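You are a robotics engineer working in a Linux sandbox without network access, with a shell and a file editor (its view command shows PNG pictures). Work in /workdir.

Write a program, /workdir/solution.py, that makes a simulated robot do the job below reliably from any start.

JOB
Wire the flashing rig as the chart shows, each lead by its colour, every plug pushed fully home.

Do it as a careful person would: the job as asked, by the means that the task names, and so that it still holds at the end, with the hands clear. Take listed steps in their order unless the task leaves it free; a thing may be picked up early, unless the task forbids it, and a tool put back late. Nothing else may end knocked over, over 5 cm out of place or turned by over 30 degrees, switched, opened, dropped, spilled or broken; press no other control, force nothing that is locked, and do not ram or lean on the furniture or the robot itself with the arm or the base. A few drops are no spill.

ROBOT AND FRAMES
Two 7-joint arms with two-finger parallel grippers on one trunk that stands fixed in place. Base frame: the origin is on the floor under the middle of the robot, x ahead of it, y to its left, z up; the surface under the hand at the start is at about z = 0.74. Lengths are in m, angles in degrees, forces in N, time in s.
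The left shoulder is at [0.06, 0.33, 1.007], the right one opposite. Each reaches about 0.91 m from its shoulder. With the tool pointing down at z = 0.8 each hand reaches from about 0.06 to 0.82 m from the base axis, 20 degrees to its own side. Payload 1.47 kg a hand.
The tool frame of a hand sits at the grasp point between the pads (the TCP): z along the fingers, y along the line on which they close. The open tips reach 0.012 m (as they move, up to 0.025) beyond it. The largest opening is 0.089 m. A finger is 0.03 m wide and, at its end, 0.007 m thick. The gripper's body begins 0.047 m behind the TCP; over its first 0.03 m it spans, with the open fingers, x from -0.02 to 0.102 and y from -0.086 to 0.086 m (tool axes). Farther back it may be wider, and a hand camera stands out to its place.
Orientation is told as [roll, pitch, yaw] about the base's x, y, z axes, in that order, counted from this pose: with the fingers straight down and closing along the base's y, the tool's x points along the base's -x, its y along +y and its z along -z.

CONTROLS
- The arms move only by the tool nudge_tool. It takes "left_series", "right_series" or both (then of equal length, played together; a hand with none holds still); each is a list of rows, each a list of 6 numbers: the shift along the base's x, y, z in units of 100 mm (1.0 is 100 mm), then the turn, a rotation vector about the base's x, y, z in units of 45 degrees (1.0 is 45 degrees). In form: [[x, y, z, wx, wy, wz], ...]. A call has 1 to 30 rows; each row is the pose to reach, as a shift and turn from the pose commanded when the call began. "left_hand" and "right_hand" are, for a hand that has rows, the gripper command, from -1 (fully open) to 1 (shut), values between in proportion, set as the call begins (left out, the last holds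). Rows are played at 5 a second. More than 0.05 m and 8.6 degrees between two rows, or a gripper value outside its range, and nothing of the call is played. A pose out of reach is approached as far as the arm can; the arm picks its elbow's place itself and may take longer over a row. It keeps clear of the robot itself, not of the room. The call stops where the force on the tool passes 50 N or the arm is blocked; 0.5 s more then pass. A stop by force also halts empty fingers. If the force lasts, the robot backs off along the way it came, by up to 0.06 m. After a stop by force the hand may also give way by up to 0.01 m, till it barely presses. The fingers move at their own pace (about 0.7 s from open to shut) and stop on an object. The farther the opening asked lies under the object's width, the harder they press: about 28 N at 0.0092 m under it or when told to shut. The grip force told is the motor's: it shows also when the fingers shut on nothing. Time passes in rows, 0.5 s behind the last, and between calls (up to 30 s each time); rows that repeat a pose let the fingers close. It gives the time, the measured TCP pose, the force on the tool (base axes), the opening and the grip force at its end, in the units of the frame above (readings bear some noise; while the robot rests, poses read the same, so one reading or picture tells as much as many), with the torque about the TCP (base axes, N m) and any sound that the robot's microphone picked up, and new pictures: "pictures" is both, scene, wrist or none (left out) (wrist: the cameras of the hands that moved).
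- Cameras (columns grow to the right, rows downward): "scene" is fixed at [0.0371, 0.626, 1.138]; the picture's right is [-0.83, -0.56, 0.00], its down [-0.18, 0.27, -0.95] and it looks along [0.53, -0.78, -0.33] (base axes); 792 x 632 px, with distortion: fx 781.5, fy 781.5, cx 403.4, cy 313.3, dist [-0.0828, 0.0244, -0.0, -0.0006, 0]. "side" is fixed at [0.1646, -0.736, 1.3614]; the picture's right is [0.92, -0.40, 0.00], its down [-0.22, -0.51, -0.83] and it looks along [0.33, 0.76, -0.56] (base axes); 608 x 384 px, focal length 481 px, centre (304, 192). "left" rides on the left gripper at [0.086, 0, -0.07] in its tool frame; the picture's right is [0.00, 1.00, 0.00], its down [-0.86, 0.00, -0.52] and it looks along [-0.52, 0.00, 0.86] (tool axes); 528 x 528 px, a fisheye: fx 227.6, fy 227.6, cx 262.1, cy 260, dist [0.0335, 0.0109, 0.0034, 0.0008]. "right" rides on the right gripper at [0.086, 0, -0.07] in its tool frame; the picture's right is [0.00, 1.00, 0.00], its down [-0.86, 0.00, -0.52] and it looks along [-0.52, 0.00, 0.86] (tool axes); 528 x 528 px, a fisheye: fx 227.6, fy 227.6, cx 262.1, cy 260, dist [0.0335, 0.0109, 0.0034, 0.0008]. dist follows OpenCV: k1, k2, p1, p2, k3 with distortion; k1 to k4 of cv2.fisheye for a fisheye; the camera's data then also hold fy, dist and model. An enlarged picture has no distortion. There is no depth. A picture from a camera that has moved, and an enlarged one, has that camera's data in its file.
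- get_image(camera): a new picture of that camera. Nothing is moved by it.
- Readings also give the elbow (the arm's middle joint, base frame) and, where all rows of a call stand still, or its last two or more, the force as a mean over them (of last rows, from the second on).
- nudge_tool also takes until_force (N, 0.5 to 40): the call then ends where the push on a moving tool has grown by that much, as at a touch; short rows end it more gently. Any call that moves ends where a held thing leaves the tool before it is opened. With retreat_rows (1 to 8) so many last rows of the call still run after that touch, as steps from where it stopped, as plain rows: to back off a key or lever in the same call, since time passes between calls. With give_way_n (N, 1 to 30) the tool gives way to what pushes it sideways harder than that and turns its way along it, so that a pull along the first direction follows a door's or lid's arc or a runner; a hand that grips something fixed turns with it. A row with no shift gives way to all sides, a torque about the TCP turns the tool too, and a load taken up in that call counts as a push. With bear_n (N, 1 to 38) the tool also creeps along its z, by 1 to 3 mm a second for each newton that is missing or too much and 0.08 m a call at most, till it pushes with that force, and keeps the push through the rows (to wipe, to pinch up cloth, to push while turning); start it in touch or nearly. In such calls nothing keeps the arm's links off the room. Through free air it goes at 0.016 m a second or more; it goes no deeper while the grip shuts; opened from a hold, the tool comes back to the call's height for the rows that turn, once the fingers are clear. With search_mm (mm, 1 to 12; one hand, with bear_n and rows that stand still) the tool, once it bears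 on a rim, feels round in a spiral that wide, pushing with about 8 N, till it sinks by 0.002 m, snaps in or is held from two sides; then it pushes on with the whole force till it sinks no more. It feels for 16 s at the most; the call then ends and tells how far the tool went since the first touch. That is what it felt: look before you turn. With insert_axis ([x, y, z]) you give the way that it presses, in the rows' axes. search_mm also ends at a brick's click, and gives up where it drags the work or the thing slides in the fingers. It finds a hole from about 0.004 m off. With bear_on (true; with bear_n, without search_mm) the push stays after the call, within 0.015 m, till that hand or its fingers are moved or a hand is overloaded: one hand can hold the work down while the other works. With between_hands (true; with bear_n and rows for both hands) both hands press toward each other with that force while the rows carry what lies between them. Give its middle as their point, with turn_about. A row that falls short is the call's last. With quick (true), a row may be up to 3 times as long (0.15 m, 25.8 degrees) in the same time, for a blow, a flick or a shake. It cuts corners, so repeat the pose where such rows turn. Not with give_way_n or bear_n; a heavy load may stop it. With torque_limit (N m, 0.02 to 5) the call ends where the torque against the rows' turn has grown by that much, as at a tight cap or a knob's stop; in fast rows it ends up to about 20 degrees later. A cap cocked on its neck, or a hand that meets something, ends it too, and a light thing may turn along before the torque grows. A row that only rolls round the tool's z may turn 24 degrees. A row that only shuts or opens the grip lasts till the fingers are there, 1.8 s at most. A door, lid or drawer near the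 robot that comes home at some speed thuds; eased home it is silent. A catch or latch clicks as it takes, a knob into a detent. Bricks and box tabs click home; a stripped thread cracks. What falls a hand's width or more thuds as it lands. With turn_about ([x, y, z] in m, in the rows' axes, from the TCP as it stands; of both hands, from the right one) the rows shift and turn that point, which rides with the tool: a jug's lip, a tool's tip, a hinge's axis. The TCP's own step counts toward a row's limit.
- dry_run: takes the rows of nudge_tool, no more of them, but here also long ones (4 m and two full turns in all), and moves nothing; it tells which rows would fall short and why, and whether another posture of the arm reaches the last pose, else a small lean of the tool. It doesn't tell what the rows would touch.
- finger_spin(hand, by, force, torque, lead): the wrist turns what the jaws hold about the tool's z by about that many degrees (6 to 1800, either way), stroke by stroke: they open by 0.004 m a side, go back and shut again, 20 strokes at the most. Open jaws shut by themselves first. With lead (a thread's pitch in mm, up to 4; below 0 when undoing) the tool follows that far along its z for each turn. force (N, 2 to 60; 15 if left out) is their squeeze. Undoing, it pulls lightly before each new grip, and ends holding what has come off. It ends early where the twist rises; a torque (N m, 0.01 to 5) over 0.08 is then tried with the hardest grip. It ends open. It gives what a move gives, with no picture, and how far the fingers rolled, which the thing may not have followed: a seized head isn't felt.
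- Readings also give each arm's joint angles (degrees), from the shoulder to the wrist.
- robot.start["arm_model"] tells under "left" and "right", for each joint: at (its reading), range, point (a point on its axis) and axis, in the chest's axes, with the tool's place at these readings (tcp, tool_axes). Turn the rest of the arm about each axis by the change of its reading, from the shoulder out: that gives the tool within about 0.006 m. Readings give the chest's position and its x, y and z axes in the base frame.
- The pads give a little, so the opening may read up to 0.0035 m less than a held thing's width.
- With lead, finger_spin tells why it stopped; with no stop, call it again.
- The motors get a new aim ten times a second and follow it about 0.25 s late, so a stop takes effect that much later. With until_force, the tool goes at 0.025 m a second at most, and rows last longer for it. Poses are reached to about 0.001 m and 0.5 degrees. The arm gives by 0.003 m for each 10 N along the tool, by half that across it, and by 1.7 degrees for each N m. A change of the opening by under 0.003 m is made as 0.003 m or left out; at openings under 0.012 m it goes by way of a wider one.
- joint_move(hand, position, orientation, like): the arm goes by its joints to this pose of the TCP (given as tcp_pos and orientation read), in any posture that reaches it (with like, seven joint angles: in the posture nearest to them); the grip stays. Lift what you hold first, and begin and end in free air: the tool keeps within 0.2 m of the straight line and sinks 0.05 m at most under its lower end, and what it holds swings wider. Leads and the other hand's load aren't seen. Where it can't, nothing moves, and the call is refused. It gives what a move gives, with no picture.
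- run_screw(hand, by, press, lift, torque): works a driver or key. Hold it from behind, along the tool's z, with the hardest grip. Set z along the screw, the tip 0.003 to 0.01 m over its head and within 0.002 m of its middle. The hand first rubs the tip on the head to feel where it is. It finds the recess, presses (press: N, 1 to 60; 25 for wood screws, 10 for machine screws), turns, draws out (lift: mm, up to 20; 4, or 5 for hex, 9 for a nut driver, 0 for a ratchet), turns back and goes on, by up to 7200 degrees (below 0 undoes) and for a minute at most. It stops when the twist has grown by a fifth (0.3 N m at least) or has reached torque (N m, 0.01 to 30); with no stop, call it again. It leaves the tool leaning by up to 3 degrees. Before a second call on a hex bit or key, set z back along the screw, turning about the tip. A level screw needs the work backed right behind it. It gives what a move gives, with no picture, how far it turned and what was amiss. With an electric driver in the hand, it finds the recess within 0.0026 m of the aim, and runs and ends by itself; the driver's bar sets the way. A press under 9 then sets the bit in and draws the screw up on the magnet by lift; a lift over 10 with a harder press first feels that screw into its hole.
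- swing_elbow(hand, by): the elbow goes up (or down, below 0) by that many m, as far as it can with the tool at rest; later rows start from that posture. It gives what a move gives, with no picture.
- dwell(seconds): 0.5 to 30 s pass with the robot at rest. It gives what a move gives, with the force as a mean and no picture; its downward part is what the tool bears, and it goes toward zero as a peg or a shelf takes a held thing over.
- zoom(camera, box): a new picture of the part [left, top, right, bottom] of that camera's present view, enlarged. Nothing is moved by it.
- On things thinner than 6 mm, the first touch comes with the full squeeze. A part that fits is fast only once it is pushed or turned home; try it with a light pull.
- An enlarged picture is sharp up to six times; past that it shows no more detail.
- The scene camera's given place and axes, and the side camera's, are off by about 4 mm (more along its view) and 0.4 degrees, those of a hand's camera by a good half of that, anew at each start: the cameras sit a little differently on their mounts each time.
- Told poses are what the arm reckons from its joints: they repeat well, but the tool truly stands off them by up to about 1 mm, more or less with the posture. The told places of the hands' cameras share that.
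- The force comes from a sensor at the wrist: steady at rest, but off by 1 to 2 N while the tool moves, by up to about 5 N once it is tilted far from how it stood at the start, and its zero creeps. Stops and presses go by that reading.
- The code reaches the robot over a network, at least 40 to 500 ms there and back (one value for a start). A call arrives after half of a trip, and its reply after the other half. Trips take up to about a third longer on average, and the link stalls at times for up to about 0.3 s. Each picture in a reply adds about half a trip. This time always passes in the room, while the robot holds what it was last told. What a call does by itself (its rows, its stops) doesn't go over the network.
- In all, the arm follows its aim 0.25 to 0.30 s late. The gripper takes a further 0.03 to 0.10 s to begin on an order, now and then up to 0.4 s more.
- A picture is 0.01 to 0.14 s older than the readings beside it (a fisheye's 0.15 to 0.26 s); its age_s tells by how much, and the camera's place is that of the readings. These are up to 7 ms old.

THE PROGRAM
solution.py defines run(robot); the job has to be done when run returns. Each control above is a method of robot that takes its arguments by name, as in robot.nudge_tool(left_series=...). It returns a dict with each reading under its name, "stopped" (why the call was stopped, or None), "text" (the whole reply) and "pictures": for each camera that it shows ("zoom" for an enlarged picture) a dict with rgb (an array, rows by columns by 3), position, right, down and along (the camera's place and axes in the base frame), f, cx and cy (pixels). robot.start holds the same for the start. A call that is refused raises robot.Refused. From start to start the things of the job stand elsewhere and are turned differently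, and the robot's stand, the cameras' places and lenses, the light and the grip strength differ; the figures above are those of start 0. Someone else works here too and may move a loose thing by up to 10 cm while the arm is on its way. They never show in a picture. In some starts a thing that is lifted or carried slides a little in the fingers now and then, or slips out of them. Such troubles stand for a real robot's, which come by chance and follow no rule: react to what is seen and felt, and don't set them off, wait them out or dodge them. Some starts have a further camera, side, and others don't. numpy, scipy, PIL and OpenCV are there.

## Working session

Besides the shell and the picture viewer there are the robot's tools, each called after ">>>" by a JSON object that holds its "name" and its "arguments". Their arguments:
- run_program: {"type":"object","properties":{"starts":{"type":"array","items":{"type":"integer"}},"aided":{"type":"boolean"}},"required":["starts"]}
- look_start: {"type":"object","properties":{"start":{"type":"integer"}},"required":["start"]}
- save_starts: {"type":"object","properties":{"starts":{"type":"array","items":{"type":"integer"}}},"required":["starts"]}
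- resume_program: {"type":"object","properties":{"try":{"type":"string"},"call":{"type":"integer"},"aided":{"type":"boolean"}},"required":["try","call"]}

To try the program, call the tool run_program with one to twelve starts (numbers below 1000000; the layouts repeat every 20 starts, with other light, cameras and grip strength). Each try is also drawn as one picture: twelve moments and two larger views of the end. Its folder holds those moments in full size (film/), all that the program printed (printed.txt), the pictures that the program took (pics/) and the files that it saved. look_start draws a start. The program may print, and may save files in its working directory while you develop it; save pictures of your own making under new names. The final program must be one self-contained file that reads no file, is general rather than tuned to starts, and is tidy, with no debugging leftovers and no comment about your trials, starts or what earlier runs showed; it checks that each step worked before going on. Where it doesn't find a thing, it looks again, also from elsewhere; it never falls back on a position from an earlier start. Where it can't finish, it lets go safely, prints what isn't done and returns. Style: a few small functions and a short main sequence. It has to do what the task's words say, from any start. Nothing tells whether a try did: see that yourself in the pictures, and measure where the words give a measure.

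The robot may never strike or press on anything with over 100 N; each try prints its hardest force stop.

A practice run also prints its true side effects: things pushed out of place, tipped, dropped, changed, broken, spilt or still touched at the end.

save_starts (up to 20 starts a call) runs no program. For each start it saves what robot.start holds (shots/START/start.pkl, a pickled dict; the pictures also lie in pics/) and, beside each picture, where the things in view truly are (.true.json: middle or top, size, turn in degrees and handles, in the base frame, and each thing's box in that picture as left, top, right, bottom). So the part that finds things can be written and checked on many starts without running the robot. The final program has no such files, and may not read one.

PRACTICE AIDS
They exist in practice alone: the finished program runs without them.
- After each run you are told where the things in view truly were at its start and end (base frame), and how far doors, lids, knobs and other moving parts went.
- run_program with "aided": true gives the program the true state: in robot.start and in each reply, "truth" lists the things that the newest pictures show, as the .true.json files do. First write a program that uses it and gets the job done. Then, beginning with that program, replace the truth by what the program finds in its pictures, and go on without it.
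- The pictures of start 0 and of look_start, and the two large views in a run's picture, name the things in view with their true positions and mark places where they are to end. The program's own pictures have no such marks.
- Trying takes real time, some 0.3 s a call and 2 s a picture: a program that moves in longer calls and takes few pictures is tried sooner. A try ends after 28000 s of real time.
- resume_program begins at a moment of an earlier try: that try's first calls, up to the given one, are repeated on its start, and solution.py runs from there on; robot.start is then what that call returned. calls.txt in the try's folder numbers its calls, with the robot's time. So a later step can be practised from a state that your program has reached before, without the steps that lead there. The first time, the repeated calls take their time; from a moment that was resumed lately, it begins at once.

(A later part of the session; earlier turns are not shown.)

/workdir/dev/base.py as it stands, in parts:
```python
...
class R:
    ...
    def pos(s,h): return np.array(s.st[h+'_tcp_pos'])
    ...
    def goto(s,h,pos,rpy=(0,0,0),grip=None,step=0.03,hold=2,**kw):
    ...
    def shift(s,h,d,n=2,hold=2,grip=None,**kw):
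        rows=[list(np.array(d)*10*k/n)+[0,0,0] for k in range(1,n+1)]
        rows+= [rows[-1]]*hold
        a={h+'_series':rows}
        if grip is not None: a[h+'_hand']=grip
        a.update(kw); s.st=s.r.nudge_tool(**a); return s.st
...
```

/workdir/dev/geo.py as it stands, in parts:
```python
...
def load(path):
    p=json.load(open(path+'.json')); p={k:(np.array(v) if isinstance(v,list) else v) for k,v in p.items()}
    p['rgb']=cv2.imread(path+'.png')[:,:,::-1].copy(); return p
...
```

>>> {"name": "run_program", "arguments": {"starts": [1,3,4,9,13,18], "aided": true}}

```text
start 1: the program ran to its end; ended at 254 s after 121 calls; force stops 0; side effects: none; picture: runs/008_start1/film.png
truly, at the start (base frame, m): red lead middle [0.283, 0.185, 0.749]; red plug middle [0.38, 0.231, 0.752], turned -90.0 degrees; red plug middle [0.38, 0.139, 0.752], turned -90.0 degrees; black lead middle [0.284, 0.045, 0.749]; black plug middle [0.38, 0.091, 0.752], turned -90.0 degrees; black plug middle [0.38, -0.001, 0.752], turned -90.0 degrees; yellow lead middle [0.284, -0.095, 0.749]; yellow plug middle [0.38, -0.049, 0.752], turned -90.0 degrees; yellow plug middle [0.38, -0.141, 0.752], turned -90.0 degrees; white lead middle [0.284, -0.235, 0.749]; white plug middle [0.378, -0.189, 0.751], turned -90.0 degrees; white plug middle [0.378, -0.281, 0.751], turned -90.0 degrees; bench supply middle [0.492, 0.18, 0.785], turned -90.0 degrees; board jig middle [0.492, 0.012, 0.778], turned -90.0 degrees; brown work mat middle [0.38, -0.025, 0.747], turned -90.0 degrees; service box middle [0.492, -0.14, 0.774], turned -90.0 degrees
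truly, at the end (base frame, m): red lead middle [0.34, 0.103, 0.76]; red plug middle [0.43, 0.181, 0.772], turned -90.0 degrees; red plug middle [0.432, 0.025, 0.772], turned -90.0 degrees; black lead middle [0.335, 0.106, 0.759]; black plug middle [0.43, 0.141, 0.772], turned -91.0 degrees; black plug middle [0.431, 0.067, 0.772], turned -90.0 degrees; yellow lead middle [0.336, -0.078, 0.759]; yellow plug middle [0.431, -0.038, 0.772], turned -90.0 degrees; yellow plug middle [0.432, -0.116, 0.772], turned -90.0 degrees; white lead middle [0.336, -0.209, 0.759]; white plug middle [0.43, -0.164, 0.772], turned -90.0 degrees; white plug middle [0.428, -0.257, 0.771], turned -90.0 degrees; mini computer middle [0.493, -0.255, 0.774], turned -88.0 degrees; service box middle [0.494, -0.14, 0.774], turned -90.0 degrees; brown work mat middle [0.382, -0.025, 0.747], turned -90.0 degrees; board jig middle [0.494, 0.012, 0.778], turned -90.0 degrees

start 3: the program ran to its end; ended at 273 s after 120 calls; force stops 0; side effects: none; picture: runs/008_start3/film.png
truly, at the start (base frame, m): red lead middle [0.383, 0.236, 0.749]; red plug middle [0.48, 0.281, 0.752], turned -90.0 degrees; red plug middle [0.48, 0.189, 0.752], turned -90.0 degrees; black lead middle [0.382, 0.095, 0.749]; black plug middle [0.479, 0.141, 0.752], turned -90.0 degrees; black plug middle [0.478, 0.049, 0.752], turned -90.0 degrees; yellow lead middle [0.381, -0.044, 0.749]; yellow plug middle [0.477, 0.001, 0.752], turned -90.0 degrees; yellow plug middle [0.477, -0.091, 0.752], turned -90.0 degrees; white lead middle [0.38, -0.185, 0.749]; white plug middle [0.474, -0.139, 0.751], turned -90.0 degrees; white plug middle [0.474, -0.231, 0.751], turned -90.0 degrees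; bench supply middle [0.592, 0.229, 0.785], turned -90.0 degrees; board jig middle [0.59, 0.061, 0.778], turned -90.0 degrees; wiring chart middle [0.817, 0.083, 0.873], turned -90.0 degrees; service box middle [0.589, -0.091, 0.774], turned -90.0 degrees
truly, at the end (base frame, m): red lead middle [0.44, 0.153, 0.76]; red plug middle [0.532, 0.229, 0.772], turned -90.0 degrees; red plug middle [0.529, 0.075, 0.772], turned -91.0 degrees; black lead middle [0.435, 0.156, 0.759]; black plug middle [0.532, 0.189, 0.772], turned -90.0 degrees; black plug middle [0.53, 0.117, 0.772], turned -91.0 degrees; yellow lead middle [0.433, -0.026, 0.759]; yellow plug middle [0.528, 0.012, 0.772], turned -92.0 degrees; yellow plug middle [0.529, -0.068, 0.772], turned -90.0 degrees; white lead middle [0.433, -0.16, 0.76]; white plug middle [0.525, -0.115, 0.772], turned -90.0 degrees; white plug middle [0.526, -0.204, 0.772], turned -90.0 degrees; mini computer middle [0.59, -0.204, 0.774], turned -90.0 degrees; service box middle [0.591, -0.092, 0.774], turned -90.0 degrees; brown work mat middle [0.48, 0.025, 0.747], turned -90.0 degrees; board jig middle [0.592, 0.061, 0.778], turned -91.0 degrees

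start 4: the program ran to its end; ended at 292 s after 137 calls; force stops 0; side effects: none; picture: runs/008_start4/film.png
truly, at the start (base frame, m): red lead middle [0.289, 0.122, 0.749]; red plug middle [0.386, 0.166, 0.752], turned -91.0 degrees; red plug middle [0.384, 0.074, 0.752], turned -91.0 degrees; black lead middle [0.286, -0.019, 0.749]; black plug middle [0.383, 0.026, 0.752], turned -91.0 degrees; black plug middle [0.381, -0.066, 0.752], turned -91.0 degrees; yellow lead middle [0.283, -0.158, 0.749]; yellow plug middle [0.38, -0.114, 0.752], turned -91.0 degrees; yellow plug middle [0.378, -0.206, 0.752], turned -91.0 degrees; white lead middle [0.281, -0.299, 0.749]; white plug middle [0.375, -0.254, 0.751], turned -91.0 degrees; white plug middle [0.374, -0.346, 0.751], turned -91.0 degrees; mini computer middle [0.489, -0.32, 0.774], turned -91.0 degrees; service box middle [0.491, -0.207, 0.774], turned -91.0 degrees; bench supply middle [0.497, 0.113, 0.785], turned -91.0 degrees; board jig middle [0.494, -0.055, 0.778], turned -91.0 degrees
truly, at the end (base frame, m): red lead middle [0.345, 0.038, 0.76]; red plug middle [0.437, 0.113, 0.772], turned -90.0 degrees; red plug middle [0.434, -0.041, 0.772], turned -91.0 degrees; black lead middle [0.341, 0.041, 0.759]; black plug middle [0.437, 0.073, 0.772], turned -91.0 degrees; black plug middle [0.435, 0.001, 0.772], turned -91.0 degrees; yellow lead middle [0.337, -0.143, 0.759]; yellow plug middle [0.435, -0.104, 0.772], turned -91.0 degrees; yellow plug middle [0.43, -0.184, 0.772], turned -88.0 degrees; white lead middle [0.331, -0.267, 0.754]; white plug middle [0.43, -0.231, 0.772], turned -91.0 degrees; white plug middle [0.418, -0.31, 0.751], turned -89.0 degrees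; mini computer middle [0.493, -0.32, 0.774], turned -91.0 degrees; service box middle [0.494, -0.206, 0.774], turned -89.0 degrees; brown work mat middle [0.385, -0.091, 0.747], turned -91.0 degrees; board jig middle [0.498, -0.055, 0.778], turned -91.0 degrees

start 9: the program ran to its end; ended at 253 s after 128 calls; force stops 0; side effects: none; picture: runs/008_start9/film.png
truly, at the start (base frame, m): red lead middle [0.283, 0.335, 0.749]; red plug middle [0.38, 0.381, 0.752], turned -90.0 degrees; red plug middle [0.38, 0.289, 0.752], turned -90.0 degrees; black lead middle [0.284, 0.195, 0.749]; black plug middle [0.38, 0.241, 0.752], turned -90.0 degrees; black plug middle [0.38, 0.149, 0.752], turned -90.0 degrees; yellow lead middle [0.283, 0.055, 0.749]; yellow plug middle [0.379, 0.101, 0.752], turned -90.0 degrees; yellow plug middle [0.379, 0.009, 0.752], turned -90.0 degrees; white lead middle [0.284, -0.085, 0.749]; white plug middle [0.378, -0.039, 0.751], turned -90.0 degrees; white plug middle [0.378, -0.131, 0.751], turned -90.0 degrees; bench supply middle [0.492, 0.33, 0.785], turned -90.0 degrees; service box middle [0.492, 0.01, 0.774], turned -90.0 degrees; mini computer middle [0.492, -0.103, 0.774], turned -90.0 degrees; wiring chart middle [0.683, 0.073, 0.873], turned -88.0 degrees
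truly, at the end (base frame, m): red lead middle [0.339, 0.254, 0.76]; red plug middle [0.431, 0.33, 0.772], turned -90.0 degrees; red plug middle [0.43, 0.177, 0.772], turned -91.0 degrees; black lead middle [0.335, 0.257, 0.759]; black plug middle [0.431, 0.29, 0.772], turned -90.0 degrees; black plug middle [0.431, 0.219, 0.772], turned -91.0 degrees; yellow lead middle [0.335, 0.072, 0.759]; yellow plug middle [0.43, 0.114, 0.772], turned -92.0 degrees; yellow plug middle [0.429, 0.03, 0.772], turned -87.0 degrees; white lead middle [0.336, -0.062, 0.76]; white plug middle [0.429, -0.017, 0.772], turned -91.0 degrees; white plug middle [0.428, -0.106, 0.772], turned -90.0 degrees; mini computer middle [0.493, -0.105, 0.774], turned -88.0 degrees; service box middle [0.493, 0.008, 0.774], turned -88.0 degrees; brown work mat middle [0.382, 0.125, 0.747], turned -90.0 degrees; board jig middle [0.493, 0.163, 0.778], turned -91.0 degrees

start 13: the program ran to its end; ended at 259 s after 115 calls; force stops 1, the hardest at 52 N; side effects: none; picture: runs/008_start13/film.png
truly, at the start (base frame, m): red lead middle [0.283, 0.335, 0.749]; red plug middle [0.38, 0.381, 0.752], turned -90.0 degrees; red plug middle [0.38, 0.289, 0.752], turned -90.0 degrees; black lead middle [0.284, 0.195, 0.749]; black plug middle [0.38, 0.241, 0.752], turned -90.0 degrees; black plug middle [0.38, 0.149, 0.752], turned -90.0 degrees; yellow lead middle [0.283, 0.055, 0.749]; yellow plug middle [0.379, 0.101, 0.752], turned -90.0 degrees; yellow plug middle [0.379, 0.009, 0.752], turned -90.0 degrees; white lead middle [0.284, -0.085, 0.749]; white plug middle [0.377, -0.039, 0.751], turned -90.0 degrees; white plug middle [0.377, -0.131, 0.751], turned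 -90.0 degrees; service box middle [0.492, 0.01, 0.774], turned -90.0 degrees; mini computer middle [0.492, -0.103, 0.774], turned -90.0 degrees; bench supply middle [0.492, 0.33, 0.785], turned -90.0 degrees; wiring chart middle [0.683, 0.07, 0.873], turned -91.0 degrees
truly, at the end (base frame, m): red lead middle [0.34, 0.254, 0.76]; red plug middle [0.431, 0.331, 0.772], turned -90.0 degrees; red plug middle [0.431, 0.175, 0.772], turned -90.0 degrees; black lead middle [0.335, 0.256, 0.759]; black plug middle [0.431, 0.291, 0.772], turned -90.0 degrees; black plug middle [0.431, 0.217, 0.772], turned -90.0 degrees; yellow lead middle [0.313, 0.075, 0.755]; yellow plug middle [0.43, 0.112, 0.772], turned -90.0 degrees; yellow plug middle [0.381, 0.009, 0.752], turned -94.0 degrees; white lead middle [0.336, -0.062, 0.76]; white plug middle [0.428, -0.018, 0.772], turned -89.0 degrees; white plug middle [0.429, -0.104, 0.772], turned -90.0 degrees; mini computer middle [0.494, -0.103, 0.774], turned -90.0 degrees; service box middle [0.492, 0.008, 0.774], turned -88.0 degrees; brown work mat middle [0.382, 0.125, 0.747], turned -90.0 degrees; board jig middle [0.494, 0.162, 0.778], turned -90.0 degrees

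start 18: the program ran to its end; ended at 233 s after 123 calls; force stops 0; side effects: none; picture: runs/008_start18/film.png
truly, at the start (base frame, m): red lead middle [0.283, 0.285, 0.749]; red plug middle [0.38, 0.331, 0.752], turned -90.0 degrees; red plug middle [0.38, 0.239, 0.752], turned -90.0 degrees; black lead middle [0.284, 0.145, 0.749]; black plug middle [0.38, 0.191, 0.752], turned -90.0 degrees; black plug middle [0.38, 0.099, 0.752], turned -90.0 degrees; yellow lead middle [0.283, 0.005, 0.749]; yellow plug middle [0.379, 0.051, 0.752], turned -90.0 degrees; yellow plug middle [0.379, -0.041, 0.752], turned -90.0 degrees; white lead middle [0.284, -0.135, 0.749]; white plug middle [0.377, -0.089, 0.751], turned -90.0 degrees; white plug middle [0.377, -0.181, 0.751], turned -90.0 degrees; mini computer middle [0.492, -0.153, 0.774], turned -90.0 degrees; service box middle [0.492, -0.04, 0.774], turned -90.0 degrees; bench supply middle [0.492, 0.28, 0.785], turned -90.0 degrees; board jig middle [0.492, 0.112, 0.778], turned -90.0 degrees
truly, at the end (base frame, m): red lead middle [0.34, 0.203, 0.76]; red plug middle [0.43, 0.28, 0.772], turned -90.0 degrees; red plug middle [0.431, 0.125, 0.772], turned -90.0 degrees; black lead middle [0.336, 0.205, 0.759]; black plug middle [0.431, 0.24, 0.772], turned -90.0 degrees; black plug middle [0.431, 0.167, 0.772], turned -90.0 degrees; yellow lead middle [0.335, 0.024, 0.76]; yellow plug middle [0.432, 0.062, 0.772], turned -90.0 degrees; yellow plug middle [0.43, -0.017, 0.772], turned -90.0 degrees; white lead middle [0.335, -0.112, 0.76]; white plug middle [0.428, -0.065, 0.772], turned -90.0 degrees; white plug middle [0.427, -0.159, 0.772], turned -90.0 degrees; mini computer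 middle [0.492, -0.156, 0.774], turned -87.0 degrees; service box middle [0.494, -0.04, 0.774], turned -90.0 degrees; brown work mat middle [0.382, 0.075, 0.747], turned -90.0 degrees; board jig middle [0.494, 0.112, 0.778], turned -90.0 degrees
```

```bash
cd /workdir; for s in 1 3 4 9 13 18; do echo "== $s"; grep -E "^(RESULT|MOVED|LOST)" runs/008_start$s/log.txt | cut -c1-200 | sed 's/RESULT //' | tr '\n' ';'; echo; grep -h "^search" runs/008_start$s/log.txt | sed -E "s/.* o=(\[[^]]*\]).*hand\): ([a-z ]{1,22}).*touch: (\[[^]]*\]).*/\1 \2 \3/" | cut -c1-150; done; grep -ho "heard: [a-z ,]*" runs/008*/log.txt | sort | uniq -c
```

```text
== 1
red snap True need 0 depth -1.3;red snap True need 0 depth -0.5;black snap True need 12.7 depth -0.8;black snap True need 0 depth -0.6;yellow snap True need 0 depth -0.0;yellow snap True need 0 depth 1.6;white snap True need 0 depth 0.9;white snap True need 0 depth -1.3;
[2.5, 1.4, -0.5] it sank and bears agai [0.0054, 0.0007, 0.0006]
[1.3, 1.6, 0.1] it sank and bears agai [0.0093, 0.0009, 0.0013]
[1.0, 1.4, -0.8] it sank and bears agai [0.0081, 0.0006, 0.0011]
[2.1, 1.4, 0.4] it sank and bears agai [0.006, -0.0012, 0.0005]
[-0.4, 1.7, 0.0] it sank and bears agai [0.0067, 0.0003, 0.0004]
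search         t=174.6 p=[ 423.3 -115.9  792.9] o=[0.1, 2.8, 0.1] F=[-9.7, -0.2, -0.7] M=[0.11, 0.1, -0.03] w=0.0148 g=27.7 stop=None ['the right tool
search         t=210.8 p=[ 424.9 -162.5  796.7] o=[-1.1, 3.0, -0.5] F=[-6.4, -1.5, -4.8] M=[0.04, 0.2, -0.03] w=0.016 g=28.0 stop=None ['the right too
[1.1, 2.4, 0.3] it sank and bears agai [0.0058, -0.0028, 0.0014]
== 3
red snap True need 16.1 depth 0.2;red snap True need 0 depth -0.5;black snap True need 13.9 depth 0.0;black snap True need 0 depth -1.9;yellow snap True need 0 depth -0.3;yellow snap True need 0 depth -0.4;white snap True need 0 depth -0.8;white snap True need 0 depth 2.0;
[-1.9, 2.2, 0.2] it sank and bears agai [0.0059, -0.0001, 0.001]
[0.7, 0.8, 0.0] it sank and bears agai [0.0051, 0.0006, 0.0003]
[1.2, 1.8, 0.6] it sank and bears agai [0.0083, 0.0008, 0.0014]
[1.8, 1.0, -1.1] it sank and bears agai [0.0054, -0.0008, 0.0005]
[-0.9, 3.5, -3.4] it sank and bears agai [0.0045, 0.0021, 0.0013]
[0.4, 1.9, 0.7] it sank and bears agai [0.0063, -0.0011, 0.0007]
[0.7, 1.2, -0.1] it sank and bears agai [0.0049, 0.0, 0.0005]
search         t=264.6 p=[ 520.  -203.7  795.7] o=[0.6, 1.4, 0.1] F=[-8.1, 0.0, -2.7] M=[0.09, 0.3, 0.01] w=0.0159 g=28.0 stop=None ['the right tool w
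== 4
red snap True need 0 depth -1.0;red snap True need 0 depth -1.8;black snap True need 16.9 depth 1.0;black snap True need 13.4 depth -0.2;yellow snap True need 0 depth -0.3;yellow snap True need 0 depth -0.6;white snap True need 0 depth -0.6;white snap False need 35.5 depth 6.5;MOVED white plug [[0.427, -0.231, 0.772], [0.375, -0.346, 0.751]] [0.418, -0.31, 0.751] -89.0 90 291.3;MOVED mini computer [[0.489, -0.32, 0.774]] [0.493, -0.32, 0.774] -91.0 0 291.3;
[1.0, 1.0, -0.3] it sank and bears agai [0.005, -0.0005, 0.0002]
[1.7, 1.7, -1.7] it sank and bears agai [0.0047, -0.0002, 0.0006]
[-2.6, 1.2, 0.3] it sank and bears agai [0.0052, 0.0002, 0.0005]
[0.0, 1.0, -1.3] it sank and bears agai [0.0047, 0.0001, 0.0005]
[0.1, 0.6, -0.7] it sank and bears agai [0.0042, -0.0004, 0.0001]
[-0.7, 1.8, -0.9] it sank and bears agai [0.0049, 0.0004, 0.0007]
search         t=226.4 p=[ 421.8 -229.7  796.8] o=[-1.2, 2.3, -0.4] F=[-9.5, 6.1, -5.0] M=[0.05, 0.32, 0.15] w=0.0159 g=27.8 stop=None ['the right too
search         t=266.2 p=[ 414.7 -318.3  801.1] o=[-0.9, 0.1, -1.5] F=[-6.1, -0.4, 1.4] M=[-0.08, 0.12, 0.02] w=0.0159 g=28.4 stop=None ['the right to
== 9
red snap True need 0 depth 0.5;red snap True need 0 depth -2.0;black snap True need 19.3 depth -0.1;black snap True need 19.4 depth 0.1;yellow snap True need 0 depth 1.4;yellow snap True need 17.3 depth 3.1;white snap True need 13.5 depth -0.4;white snap True need 0 depth 1.2;
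[2.7, 1.6, 0.2] it sank and bears agai [0.006, -0.0005, 0.0005]
[0.8, 1.3, -0.5] it sank and bears agai [0.0077, 0.0005, 0.0014]
[1.3, 1.2, 0.4] it sank and bears agai [0.0075, 0.0011, 0.0012]
[-0.2, 2.0, -0.8] it sank and bears agai [0.0052, 0.0014, 0.0011]
[-1.6, 0.8, -1.6] it sank and bears agai [0.0063, 0.0002, 0.0003]
[-1.1, 1.2, -0.6] it sank and bears agai [0.0046, 0.0021, 0.0003]
search         t=212.8 p=[421.7 -16.7 795.2] o=[-1.3, 1.5, -0.4] F=[-3.3, 3.6, -5.4] M=[0.09, 0.19, 0.1] w=0.016 g=27.6 stop=None ['the right tool wen
search         t=244.8 p=[ 423.4 -106.2  799.5] o=[0.2, 1.1, 0.7] F=[-9.6, 4.9, -2.9] M=[0.15, 0.34, 0.14] w=0.016 g=28.0 stop=None ['the right tool w
== 13
red snap True need 0 depth 1.1;red snap True need 0 depth -0.3;black snap True need 14.7 depth -0.2;black snap True need 14.5 depth -0.0;yellow snap True need 0 depth -0.0;LOST;white snap True need 0 depth 0.9;white snap True need 0 depth 1.8;
[0.3, 1.9, -0.2] the force on the tool  [0.0074, 0.0009, 0.0006]
[-0.3, 1.0, -0.3] it sank and bears agai [0.0048, 0.0004, 0.0003]
[1.1, 0.7, 0.5] it sank and bears agai [0.0032, -0.0004, 0.0003]
[1.9, 1.5, -1.2] it sank and bears agai [0.0055, -0.0001, 0.0006]
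[-0.8, 1.5, -0.2] it sank and bears agai [0.0059, 0.0, 0.0005]
search         t=209.0 p=[422.8 -19.1 794.2] o=[0.9, 2.7, -0.2] F=[-11.0, -3.9, 2.2] M=[-0.15, 0.19, -0.01] w=0.016 g=28.0 stop=None ['the right tool 
search         t=249.8 p=[ 425.1 -103.8  800.1] o=[-0.6, 2.3, 0.5] F=[-7.8, 3.6, -3.7] M=[0.09, 0.34, 0.09] w=0.016 g=27.8 stop=None ['the right tool 
== 18
red snap True need 0 depth -0.1;red snap True need 0 depth -0.7;black snap True need 12.5 depth 0.4;black snap True need 18.6 depth -0.1;yellow snap True need 14.4 depth 0.3;yellow snap True need 0 depth 0.7;white snap True need 0 depth -2.3;white snap True need 0 depth -0.7;
[0.8, 2.6, -0.2] it sank and bears agai [0.007, -0.0003, 0.0009]
[1.4, 1.6, -0.3] it sank and bears agai [0.0056, -0.0005, 0.0006]
[0.2, 1.5, 0.7] it sank and bears agai [0.0076, 0.0001, 0.0009]
[-0.4, 1.1, -0.5] it sank and bears agai [0.0046, 0.0005, 0.0005]
[0.7, 0.7, 0.5] it sank and bears agai [0.0041, -0.0006, 0.0001]
search         t=168.7 p=[424.4 -16.5 792.2] o=[0.3, 2.3, 0.4] F=[-8.6, 3.6, -0.6] M=[-0.04, 0.11, 0.09] w=0.0147 g=28.0 stop=None ['the right tool we
[1.4, 1.3, 0.5] it sank and bears agai [0.0045, -0.001, 0.0004]
search         t=225.9 p=[ 421.4 -159.4  798.1] o=[0.8, 2.0, 0.7] F=[-10.0, 4.7, -2.7] M=[0.14, 0.35, 0.17] w=0.016 g=27.8 stop=None ['the right tool 
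     46 heard: snap
```

```bash
cd /workdir; sed -n 1,10p runs/008_start13/log.txt | cut -c1-420; echo ...; grep -B7 "^LOST" runs/008_start13/log.txt | cut -c1-330; echo ...; grep -A7 "PLUG right white \[0.37[0-9], -0.34" runs/008_start4/log.txt | cut -c1-400; grep -h "^search.*stop=None" runs/008_start9/log.txt | cut -c120-500
```

```text
PLUG left red [0.38, 0.381, 0.752] -90.0 90 [0.746, 0.758]
down           t=12.3 p=[375.2 380.7 772.7] o=[0.2, -0.2, 0.4] F=[-0.1, 0.1, 0.0] M=[-0.03, -0.01, 0.0] w=0.0196 g=0.1 stop=None []
shut           t=14.5 p=[374.9 380.7 772.6] o=[0.2, -0.2, 0.4] F=[0.0, 0.2, 0.0] M=[-0.02, 0.02, 0.0] w=0.0121 g=28.0 stop=None []
lift           t=17.0 p=[374.8 381.5 805.3] o=[-0.1, 0.2, -0.1] F=[-0.1, 0.0, 0.0] M=[-0.01, -0.02, -0.01] w=0.0121 g=28.4 stop=None []
carry          t=19.0 p=[399.1 329.6 804.8] o=[-0.1, 0.2, -0.1] F=[0.0, 0.3, -0.2] M=[-0.03, 0.0, -0.01] w=0.0121 g=27.6 stop=None []
pre            t=20.6 p=[408.3 330.1 792.7] o=[0.2, -0.2, -0.1] F=[-0.2, 0.2, -0.2] M=[-0.03, -0.03, 0.0] w=0.0121 g=27.5 stop=None []
search         t=28.5 p=[426.1 330.6 793.4] o=[0.3, 1.9, -0.2] F=[6.9, -0.2, -10.4] M=[0.02, 0.01, -0.01] w=0.0121 g=27.9 stop=stopped in row 2 (left hand): the force on the tool passed its limit at 52 N (the readings are from after the stop); the commanded pose is now the measured one ['the left tool went since the first touch: [0.0074, 0.0009, 0.0006]', 'heard: snap', 'stops so far: 1, the hardest at 52 N', 'stoppe
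RESULT red snap True need 0 depth 1.1
open           t=31.8 p=[425.8 331.4 793.5] o=[0.2, 1.8, -0.2] F=[-2.3, 1.7, 1.3] M=[-0.05, -0.02, 0.0] w=0.0196 g=0.1 stop=None ['stops so far: 1, the hardest at 52 N']
AFTER [([0.43, 0.331, 0.772], -90.0, 89), ([0.381, 0.288, 0.752], -81.0, 90)] [0.442 0.33  0.772]
...
AFTER [([0.43, 0.112, 0.772], -90.0, 89), ([0.38, 0.009, 0.752], -91.0, 90)] [0.443 0.112 0.772]
PLUG left yellow [0.38, 0.009, 0.752] -91.0 90 [0.746, 0.759]
down           t=158.2 p=[374.2  23.  830.3] o=[-0.3, 0.3, -0.5] F=[0.1, 0.1, 0.3] M=[-0.02, 0.01, -0.01] w=0.0228 g=0.1 stop=None ['stops so far: 1, the hardest at 52 N']
shut           t=160.2 p=[373.9  22.5 830.4] o=[-0.3, 0.3, -0.6] F=[0.0, 0.1, 0.3] M=[-0.03, -0.01, 0.0] w=0.0 g=23.3 stop=None ['stops so far: 1, the hardest at 52 N']
lift           t=161.6 p=[374.4  20.1 825.4] o=[-0.3, 0.2, -0.5] F=[0.2, 0.1, 0.2] M=[-0.02, 0.05, 0.0] w=0.0 g=23.0 stop=None ['stops so far: 1, the hardest at 52 N']
carry          t=163.4 p=[399.7  34.3 805. ] o=[0.1, 0.1, -0.1] F=[0.1, -0.1, 0.3] M=[0.01, 0.0, 0.01] w=0.0 g=22.7 stop=None ['stops so far: 1, the hardest at 52 N']
pre            t=165.7 p=[409.5  33.6 850.2] o=[0.1, 0.1, -0.1] F=[0.1, 0.0, 0.0] M=[0.0, 0.02, 0.0] w=0.0 g=22.7 stop=None ['stops so far: 1, the hardest at 52 N']
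LOST
...
PLUG right white [0.375, -0.346, 0.751] -99.0 90 [0.746, 0.756]
down           t=240.6 p=[ 372.5 -345.4  772.8] o=[0.0, 0.3, -8.8] F=[0.4, 0.7, -0.5] M=[-0.12, 0.06, 0.01] w=0.0235 g=0.0 stop=None []
shut           t=242.5 p=[ 372.5 -345.3  772.9] o=[0.0, 0.3, -8.8] F=[0.5, 0.9, 0.3] M=[-0.12, 0.06, 0.02] w=0.0159 g=28.1 stop=None []
lift           t=244.9 p=[ 373.  -345.4  805.4] o=[-0.1, 0.1, -9.3] F=[0.2, 0.5, -0.7] M=[-0.1, 0.04, 0.01] w=0.0159 g=27.4 stop=None []
carry          t=246.9 p=[ 401.  -316.8  804. ] o=[-0.9, -0.2, -1.2] F=[0.2, 0.1, -0.5] M=[-0.03, 0.03, 0.01] w=0.0159 g=27.7 stop=None []
pre            t=247.9 p=[ 400.9 -316.8  804. ] o=[-0.9, -0.2, -1.2] F=[0.1, 0.2, -0.4] M=[-0.04, 0.01, 0.02] w=0.0159 g=27.9 stop=None []
search         t=266.2 p=[ 414.7 -318.3  801.1] o=[-0.9, 0.1, -1.5] F=[-6.1, -0.4, 1.4] M=[-0.08, 0.12, 0.02] w=0.0159 g=28.4 stop=None ['the right tool went since the first touch: [0.0014, -0.0008, -0.0023]']
push           t=268.0 p=[ 415.8 -317.7  798.8] o=[-1.1, 1.6, -1.1] F=[-25.0, 1.9, 6.5] M=[-0.12, 0.34, -0.05] w=0.0159 g=27.3 stop=None []
 stop=None ['the right tool went since the first touch: [0.0039, -0.0048, 0.0015]']
.0 stop=None ['the right tool went since the first touch: [0.0036, -0.0033, 0.0058]']
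```

```bash
cd /workdir; grep -E " 15[0-9]\.[0-9] s" runs/008_start13/calls.txt; grep -E " 24[4-7]\.[0-9] s" runs/008_start4/calls.txt; cat > tmp/s.py <<'EOF'
import glob,cv2,numpy as np
for s in (1,3,4,9,13,18):
    fs=sorted(glob.glob(f'runs/008_start{s}/pics/*_zoom.png'))
    if s==13: fs=fs[:17]+[fs[16]]+fs[17:]
    out=[]
    for i in range(0,len(fs),3):
        a,b=[cv2.GaussianBlur(cv2.imread(f,0).astype(np.float32),(0,0),1.5) for f in fs[i:i+2]]
        ga,gb=[np.gradient(x[:,230:290].mean(1)) for x in (a,b)]
        r=[]
        for lo,hi in((40,170),(240,330)):
            c=[np.dot(np.abs(ga[lo:hi]),np.abs(gb[lo+k:hi+k])) for k in range(-35,36)]; r.append(int(np.argmax(c))-35)
        out.append(r)
    print(s,out)
EOF
python3 tmp/s.py
cat dev/base.py - > solution.py <<'EOF'
def run(robot):
    r=R(robot)
    print(robot.start['text'])
    h='left' if r.pos('left')[2]<0.9 else 'right'
    tgt={'left':(0.374,0.009,0.7725),'right':(0.409,-0.318,0.793)}[h]
    d=(np.array(tgt)-r.pos(h))*10
    print(robot.dry_run(**{h+'_series':[list(d)+[0,0,0]]}))
    r.goto(h,tgt,pictures='both'); print(r.st['text'])
EOF
```

```text
71 150.2 s nudge_tool
72 150.5 s zoom
73 152.8 s nudge_tool
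74 154.8 s nudge_tool
75 156.7 s nudge_tool
76 158.2 s nudge_tool
115 244.9 s nudge_tool
116 246.9 s nudge_tool
117 247.9 s nudge_tool
1 [[0, 0], [0, 2], [0, -1], [0, 2], [-1, 19], [-2, 21], [-1, 0], [-2, 0]]
3 [[0, 0], [0, 2], [0, 0], [-1, 1], [0, 9], [-1, 14], [-1, -27], [0, 0]]
4 [[1, 0], [0, 20], [0, 0], [-1, 11], [0, 20], [0, 25], [-9, 0], [-1, 34]]
9 [[0, 1], [0, 2], [0, 0], [0, 35], [0, 25], [0, 17], [0, 0], [0, 0]]
13 [[0, 28], [0, 1], [0, 0], [0, 1], [0, 23], [1, 24], [0, 0], [0, 27]]
18 [[0, 2], [1, 1], [-1, 0], [1, 1], [-1, 33], [-1, 10], [-1, 0], [0, 0]]
```

>>> {"name": "resume_program", "arguments": {"try": "008_start13", "call": 75}}

```text
start 13: the program ran to its end; ended at 159 s after 2 calls; force stops 1, the hardest at 52 N; side effects: none; picture: runs/009_start13/film.png
truly, at the start (base frame, m): red lead middle [0.283, 0.335, 0.749]; red plug middle [0.38, 0.381, 0.752], turned -90.0 degrees; red plug middle [0.38, 0.289, 0.752], turned -90.0 degrees; black lead middle [0.284, 0.195, 0.749]; black plug middle [0.38, 0.241, 0.752], turned -90.0 degrees; black plug middle [0.38, 0.149, 0.752], turned -90.0 degrees; yellow lead middle [0.283, 0.055, 0.749]; yellow plug middle [0.379, 0.101, 0.752], turned -90.0 degrees; yellow plug middle [0.379, 0.009, 0.752], turned -90.0 degrees; white lead middle [0.284, -0.085, 0.749]; white plug middle [0.377, -0.039, 0.751], turned -90.0 degrees; white plug middle [0.377, -0.131, 0.751], turned -90.0 degrees; service box middle [0.492, 0.01, 0.774], turned -90.0 degrees; mini computer middle [0.492, -0.103, 0.774], turned -90.0 degrees; bench supply middle [0.492, 0.33, 0.785], turned -90.0 degrees; wiring chart middle [0.683, 0.07, 0.873], turned -91.0 degrees
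truly, at the end (base frame, m): red lead middle [0.34, 0.254, 0.76]; red plug middle [0.431, 0.331, 0.772], turned -90.0 degrees; red plug middle [0.43, 0.175, 0.772], turned -90.0 degrees; black lead middle [0.335, 0.256, 0.759]; black plug middle [0.431, 0.291, 0.772], turned -90.0 degrees; black plug middle [0.431, 0.217, 0.772], turned -90.0 degrees; yellow lead middle [0.312, 0.073, 0.755]; yellow plug middle [0.43, 0.112, 0.772], turned -90.0 degrees; yellow plug middle [0.38, 0.009, 0.752], turned -91.0 degrees; white lead middle [0.284, -0.085, 0.749]; white plug middle [0.378, -0.039, 0.751], turned -90.0 degrees; white plug middle [0.378, -0.131, 0.751], turned -90.0 degrees; service box middle [0.492, 0.01, 0.774], turned -90.0 degrees; brown work mat middle [0.381, 0.125, 0.747], turned -90.0 degrees; mini computer middle [0.492, -0.103, 0.774], turned -90.0 degrees; board jig middle [0.493, 0.162, 0.778], turned -90.0 degrees
time_s: 156.7
left_tcp_pos: [0.373, 0.0269, 0.8503]
left_orientation: [-0.3, 0.2, -0.1]
left_force: [-0.1, 0.0, 0.5]
left_wrist_torque: [0.0, -0.01, 0.0]
left_grip_width: 0.0228
left_gripper_force: 0.1
left_joint angles: [-56.6, -73.0, 82.3, 127.4, 72.2, 86.0, 175.4]
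left_elbow: [-0.05, 0.0691, 1.099]
left hand out of reach, approached as far as the arm can: row 1 (row 1: the arm would meet the robot's body; short by 0.011 m and 0.0 degrees)
right_tcp_pos: [0.3501, -0.4502, 1.0196]
right_orientation: [0.1, 0.1, -0.1]
right_force: [-0.3, -0.4, 0.1]
right_wrist_torque: [0.05, -0.04, 0.0]
right_grip_width: 0.0887
right_gripper_force: 0.1
right_joint angles: [30.8, -44.8, -39.3, 136.1, -26.7, 82.5, -175.3]
right_elbow: [-0.076, -0.4502, 1.2431]
left joints allow a turn about the tool's z of: [360.0, 0.0]
chest position: [0.0001, -0.0002, 1.0072]
chest axes: [[1.0, 0.0, 0.0], [0.0, 1.0, 0.0], [0.0, 0.0, 1.0]]
stops so far: 1, the hardest at 52 N
{'stopped': None, 'text': "left hand would fall short: row 1 (row 1: the arm would meet the robot's body; short by 0.069 m and 0.0 degrees; another posture of the arm reaches the last pose)", 'left hand would fall short': "row 1 (row 1: the arm would meet the robot's body; short by 0.069 m and 0.0 degrees; another posture of the arm reaches the last pose)", 'pictures': {}}
time_s: 158.1
left_tcp_pos: [0.3734, 0.0248, 0.8413]
left_orientation: [-0.3, 0.2, -0.1]
left_force: [-0.4, 0.2, 0.3]
left_wrist_torque: [-0.05, -0.06, 0.0]
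left_grip_width: 0.0228
left_gripper_force: 0.2
left_joint angles: [-56.9, -74.2, 83.4, 127.4, 73.7, 85.8, 175.3]
left_elbow: [-0.049, 0.067, 1.0931]
left hand out of reach, approached as far as the arm can: row 1 (row 1: the arm would meet the robot's body; short by 0.018 m and 0.0 degrees)
right_tcp_pos: [0.3501, -0.4502, 1.0196]
right_orientation: [0.1, 0.1, -0.1]
right_force: [-0.2, -0.4, 0.2]
right_wrist_torque: [0.05, -0.04, 0.01]
right_grip_width: 0.0887
right_gripper_force: 0.0
right_joint angles: [30.8, -44.8, -39.3, 136.1, -26.7, 82.5, -175.3]
right_elbow: [-0.076, -0.4502, 1.2431]
left joints allow a turn about the tool's z of: [360.0, 0.0]
chest position: [-0.0, -0.0002, 1.0072]
chest axes: [[1.0, 0.0, 0.0001], [0.0, 1.0, 0.0], [-0.0001, 0.0, 1.0]]
stops so far: 1, the hardest at 52 N
```

>>> {"name": "resume_program", "arguments": {"try": "008_start4", "call": 116}}

```text
start 4: the program ran to its end; ended at 248 s after 2 calls; force stops 0; side effects: fr white lead b is still touched; picture: runs/010_start4/film.png
truly, at the start (base frame, m): red lead middle [0.289, 0.122, 0.749]; red plug middle [0.386, 0.166, 0.752], turned -91.0 degrees; red plug middle [0.384, 0.074, 0.752], turned -91.0 degrees; black lead middle [0.286, -0.019, 0.749]; black plug middle [0.383, 0.026, 0.752], turned -91.0 degrees; black plug middle [0.381, -0.066, 0.752], turned -91.0 degrees; yellow lead middle [0.283, -0.158, 0.749]; yellow plug middle [0.38, -0.114, 0.752], turned -91.0 degrees; yellow plug middle [0.378, -0.206, 0.752], turned -91.0 degrees; white lead middle [0.281, -0.299, 0.749]; white plug middle [0.375, -0.254, 0.751], turned -91.0 degrees; white plug middle [0.374, -0.346, 0.751], turned -91.0 degrees; mini computer middle [0.489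, -0.32, 0.774], turned -91.0 degrees; service box middle [0.491, -0.207, 0.774], turned -91.0 degrees; bench supply middle [0.497, 0.113, 0.785], turned -91.0 degrees; board jig middle [0.494, -0.055, 0.778], turned -91.0 degrees
truly, at the end (base frame, m): red lead middle [0.343, 0.038, 0.76]; red plug middle [0.435, 0.113, 0.772], turned -91.0 degrees; red plug middle [0.432, -0.041, 0.772], turned -92.0 degrees; black lead middle [0.339, 0.041, 0.759]; black plug middle [0.436, 0.073, 0.772], turned -91.0 degrees; black plug middle [0.433, 0.001, 0.772], turned -91.0 degrees; yellow lead middle [0.334, -0.143, 0.76]; yellow plug middle [0.432, -0.104, 0.772], turned -91.0 degrees; yellow plug middle [0.427, -0.183, 0.772], turned -89.0 degrees; white lead middle [0.323, -0.267, 0.763]; white plug middle [0.427, -0.231, 0.772], turned -91.0 degrees; white plug middle [0.404, -0.317, 0.782], turned -91.0 degrees; mini computer middle [0.489, -0.32, 0.774], turned -91.0 degrees; service box middle [0.491, -0.206, 0.774], turned -89.0 degrees; brown work mat middle [0.383, -0.09, 0.747], turned -91.0 degrees; board jig middle [0.496, -0.056, 0.778], turned -91.0 degrees
time_s: 246.9
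left_tcp_pos: [0.3499, 0.5501, 1.0195]
left_orientation: [0.0, 0.0, 0.1]
left_force: [-0.3, 0.3, -0.2]
left_mean force: [-0.25, 0.31, -0.2]
left_wrist_torque: [-0.04, -0.04, 0.0]
left_grip_width: 0.02
left_gripper_force: 0.1
left_joint angles: [46.8, -57.7, -56.0, 126.1, -44.6, 93.9, -175.3]
left_elbow: [-0.0671, 0.5289, 1.1879]
right_tcp_pos: [0.4009, -0.3168, 0.8041]
right_orientation: [-0.9, -0.2, -1.2]
right_force: [0.2, 0.1, -0.5]
right_mean force: [0.07, 0.33, -0.38]
right_wrist_torque: [-0.03, 0.03, 0.01]
right_grip_width: 0.0159
right_gripper_force: 27.5
right_joint angles: [175.9, 6.1, -173.2, 154.9, -0.4, 31.0, -175.7]
right_elbow: [0.0808, -0.3248, 1.3041]
right joints allow a turn about the tool's z of: [360.0, 0.0]
chest position: [-0.0, 0.0002, 1.007]
chest axes: [[1.0, 0.0, 0.0], [0.0, 1.0, 0.0], [0.0, 0.0, 1.0]]
{'stopped': None, 'text': 'every row is in reach', 'every row is in reach': '', 'pictures': {}}
time_s: 248.1
left_tcp_pos: [0.3498, 0.5501, 1.0195]
left_orientation: [0.0, 0.0, 0.1]
left_force: [-0.3, 0.3, -0.2]
left_wrist_torque: [-0.05, -0.03, 0.0]
left_grip_width: 0.02
left_gripper_force: 0.0
left_joint angles: [46.8, -57.7, -56.0, 126.1, -44.6, 93.9, -175.3]
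left_elbow: [-0.0671, 0.5289, 1.1879]
right_tcp_pos: [0.4008, -0.3168, 0.8041]
right_orientation: [-0.9, -0.2, -1.2]
right_force: [0.3, 0.4, -0.4]
right_wrist_torque: [-0.08, 0.05, 0.02]
right_grip_width: 0.0159
right_gripper_force: 27.6
right_joint angles: [175.9, 6.1, -173.2, 154.9, -0.4, 31.0, -175.7]
right_elbow: [0.0808, -0.3248, 1.3041]
right hand out of reach, approached as far as the arm can: row 1 (row 1: joint 1, 7 at its end (1 is at the shoulder); short by 0.007 m and 2.0 degrees)
right joints allow a turn about the tool's z of: [360.0, 0.0]
chest position: [-0.0, 0.0002, 1.007]
chest axes: [[1.0, 0.0, 0.0], [0.0, 1.0, 0.0], [0.0, 0.0, 1.0]]
```

```bash
cd /workdir; cat > dev/kin.py <<'EOF'
import pickle,numpy as np
from scipy.spatial.transform import Rotation as Rot
from scipy.optimize import least_squares
d=pickle.load(open('/workdir/shots/0/start.pkl','rb')); C=np.array(d['chest position'])
def fk(h,q):
    m=d['arm_model'][h]; R=np.eye(3); t=np.zeros(3); pts=[]
    for a,p,x,qq in zip(m['at'],m['point'],m['axis'],q):
        p=np.array(p); pts.append(R@p+t+C); r=Rot.from_rotvec(np.array(x)/np.linalg.norm(x)*np.radians(qq-a)).as_matrix()
        t=t+R@(p-r@p); R=R@r
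    return R@np.array(m['tcp'])+t+C, R@np.array(m['tool_axes']).T, pts
def ik(h,pos,yaw,like):
    Rt=Rot.from_euler('z',yaw,degrees=True).as_matrix()@np.diag([-1,1,-1.])
    def f(q):
        p,R,_=fk(h,q); return np.r_[(p-pos)*1e4,Rot.from_matrix(R@Rt.T).as_rotvec(degrees=True)*100,(q-like)*0.1]
    q=least_squares(f,np.array(like,float)).x; return q,fk(h,q)[2][3]
if __name__=='__main__':
  for like in ([85,-45,-65,130,-45,75,-135],[90,-60,-75,130,-60,80,-125]):
    print(like)
    for x in (0.36,0.53):
        for y in (-0.06,0.15,0.33,0.39):
            q,e=ik('left',np.array([x,y,0.79]),0,np.array(like)); print(x,y,q.round(),e.round(2))
EOF
python3 dev/kin.py
cat dev/base.py - > solution.py <<'EOF'
import sys
def run(robot):
    r=R(robot); h='left' if r.pos('left')[2]<0.9 else 'right'
    p0=r.pos(h)
    out=[]
    for dy,dz in [(0.7,z) for z in (-2.4,-1.8,-1.2,-0.6,0,0.6,1.2,1.8)]+[(y,-0.3) for y in (-1.8,-1.2,-0.6,0,0.6,1.2,1.8,2.4,3.0)]:
        r.goto(h,p0+[0,dy/1000,dz/1000],hold=1); a=r.pos(h)
        r.shift(h,(0.0085,0,0),n=4,hold=1,until_force=4); b=r.pos(h)
        out.append(f"start {((a-p0)*1000).round(1)} end {((b-p0)*1000).round(1)} F={r.st[h+'_force']} {'STOP' if r.st['stopped'] else ''}")
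        r.goto(h,[p0[0],b[1],b[2]],hold=1)
    print('\n'.join(out))
EOF
```

```text
[85, -45, -65, 130, -45, 75, -135]
0.36 -0.06 [ 165.  -59. -102.  118.  -67.   66.  -85.] [0.32 0.35 1.15]
0.36 0.15 [ 116.  -41.  -90.  149.  -60.   50. -106.] [0.19 0.48 1.23]
0.36 0.33 [  74.  -50.  -82.  157.  -66.   56. -134.] [0.05 0.56 1.2 ]
0.36 0.39 [  64.  -53.  -84.  156.  -68.   59. -144.] [0.01 0.56 1.19]
0.53 -0.06 [ 172.  -71. -105.   87.  -70.   77. -106.] [0.35 0.32 1.09]
0.53 0.15 [ 135.  -61. -102.  115.  -68.   68. -117.] [0.28 0.48 1.14]
0.53 0.33 [ 109.  -59. -100.  123.  -68.   66. -136.] [0.19 0.56 1.15]
0.53 0.39 [ 102.  -60. -100.  122.  -68.   67. -143.] [0.16 0.57 1.15]
[90, -60, -75, 130, -60, 80, -125]
0.36 -0.06 [164. -68. -98. 117. -73.  74. -83.] [0.34 0.36 1.11]
0.36 0.15 [117. -60. -89. 147. -72.  66. -99.] [0.22 0.53 1.15]
0.36 0.33 [  76.  -66.  -84.  156.  -74.   70. -129.] [0.05 0.6  1.13]
0.36 0.39 [  67.  -68.  -84.  155.  -75.   72. -140.] [0.   0.6  1.12]
0.53 -0.06 [ 171.  -76. -100.   87.  -75.   81. -105.] [0.35 0.32 1.07]
0.53 0.15 [ 134.  -70.  -97.  115.  -74.   75. -115.] [0.29 0.49 1.1 ]
0.53 0.33 [ 107.  -69.  -96.  122.  -74.   74. -134.] [0.19 0.58 1.11]
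0.53 0.39 [ 101.  -69.  -96.  121.  -74.   75. -141.] [0.16 0.59 1.11]
```

>>> {"name": "resume_program", "arguments": {"try": "006_start0", "call": 83}}

```text
start 0: the program ran to its end; ended at 213 s after 51 calls; force stops 0; side effects: fr white lead a is still touched; picture: runs/011_start0/film.png
truly, at the start (base frame, m): red lead middle [0.383, 0.135, 0.749]; red plug middle [0.48, 0.181, 0.752], turned -90.0 degrees; red plug middle [0.48, 0.089, 0.752], turned -90.0 degrees; black lead middle [0.384, -0.005, 0.749]; black plug middle [0.48, 0.041, 0.752], turned -90.0 degrees; black plug middle [0.48, -0.051, 0.752], turned -90.0 degrees; yellow lead middle [0.384, -0.145, 0.749]; yellow plug middle [0.48, -0.099, 0.752], turned -90.0 degrees; yellow plug middle [0.48, -0.191, 0.752], turned -90.0 degrees; white lead middle [0.384, -0.285, 0.749]; white plug middle [0.478, -0.239, 0.751], turned -90.0 degrees; white plug middle [0.478, -0.331, 0.751], turned -90.0 degrees; bench supply middle [0.592, 0.13, 0.785], turned -90.0 degrees; board jig middle [0.592, -0.038, 0.778], turned -90.0 degrees; brown work mat middle [0.48, -0.075, 0.747], turned -90.0 degrees; service box middle [0.592, -0.19, 0.774], turned -90.0 degrees
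truly, at the end (base frame, m): red lead middle [0.439, 0.052, 0.76]; red plug middle [0.528, 0.13, 0.772], turned -89.0 degrees; red plug middle [0.531, -0.025, 0.772], turned -90.0 degrees; black lead middle [0.435, 0.055, 0.759]; black plug middle [0.531, 0.09, 0.772], turned -90.0 degrees; black plug middle [0.53, 0.017, 0.772], turned -90.0 degrees; yellow lead middle [0.432, -0.126, 0.76]; yellow plug middle [0.529, -0.088, 0.772], turned -90.0 degrees; yellow plug middle [0.525, -0.166, 0.772], turned -89.0 degrees; white lead middle [0.407, -0.257, 0.754]; white plug middle [0.516, -0.212, 0.771], turned -90.0 degrees; white plug middle [0.479, -0.33, 0.751], turned -99.0 degrees; service box middle [0.593, -0.19, 0.774], turned -90.0 degrees; mini computer middle [0.592, -0.303, 0.774], turned -90.0 degrees; brown work mat middle [0.481, -0.075, 0.747], turned -90.0 degrees; board jig middle [0.593, -0.038, 0.778], turned -90.0 degrees
start [-0.5  0.9 -2.3] end [ 4.2  1.  -1. ] F=[-2.6, -0.6, 4.9] STOP
start [ 0.   1.  -2.2] end [ 4.4  0.9 -0.7] F=[0.3, 0.6, 2.0] STOP
start [-0.4  0.4 -1.7] end [ 5.7  1.  -0.9] F=[0.3, 0.5, 0.0] STOP
start [-0.4  0.7 -0.8] end [ 5.8  1.  -0.7] F=[0.5, 0.3, 0.2] STOP
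start [ 0.1  0.9 -0.8] end [ 5.7  1.  -0.6] F=[-0.5, 0.2, -0.6] STOP
start [-0.2  0.4  0.3] end [ 6.   0.5 -0.7] F=[-0.7, 0.2, -0.4] STOP
start [0.4 1.6 1.6] end [ 4.8  0.7 -0.6] F=[0.5, -0.2, -2.2] STOP
start [0.2 0.9 1.8] end [ 5.4  0.5 -0.2] F=[0.3, 0.9, -3.1] STOP
start [-0.2 -2.2  0.1] end [ 4.2 -2.2 -0.7] F=[-0.5, 0.1, 0.2] STOP
start [-0.4 -1.2 -0.7] end [ 4.2 -0.7 -0.4] F=[-0.1, 1.1, -0.2] STOP
start [ 0.1 -0.7 -0.7] end [ 4.2 -0.3 -0.6] F=[0.3, 0.3, 0.6] STOP
start [-0.7  0.1 -1. ] end [ 4.1  0.1 -0.4] F=[-0.2, 0.6, 0.3] STOP
start [ 0.3  1.2 -0.7] end [ 5.2  1.1 -0.4] F=[0.5, -0.6, 0.0] STOP
start [-0.1  1.  -0.5] end [ 4.7  1.5 -0.4] F=[-0.1, -0.1, -0.1] STOP
start [-0.3  1.6  0.3] end [ 3.8  2.2 -0.5] F=[0.0, 0.4, -0.2] STOP
start [0.1 2.5 0.3] end [ 4.5  2.  -0.5] F=[0.1, -0.1, -0.1] STOP
start [-0.1  2.8 -0.3] end [ 4.1  2.9 -1. ] F=[-0.6, 0.6, -0.5] STOP
```

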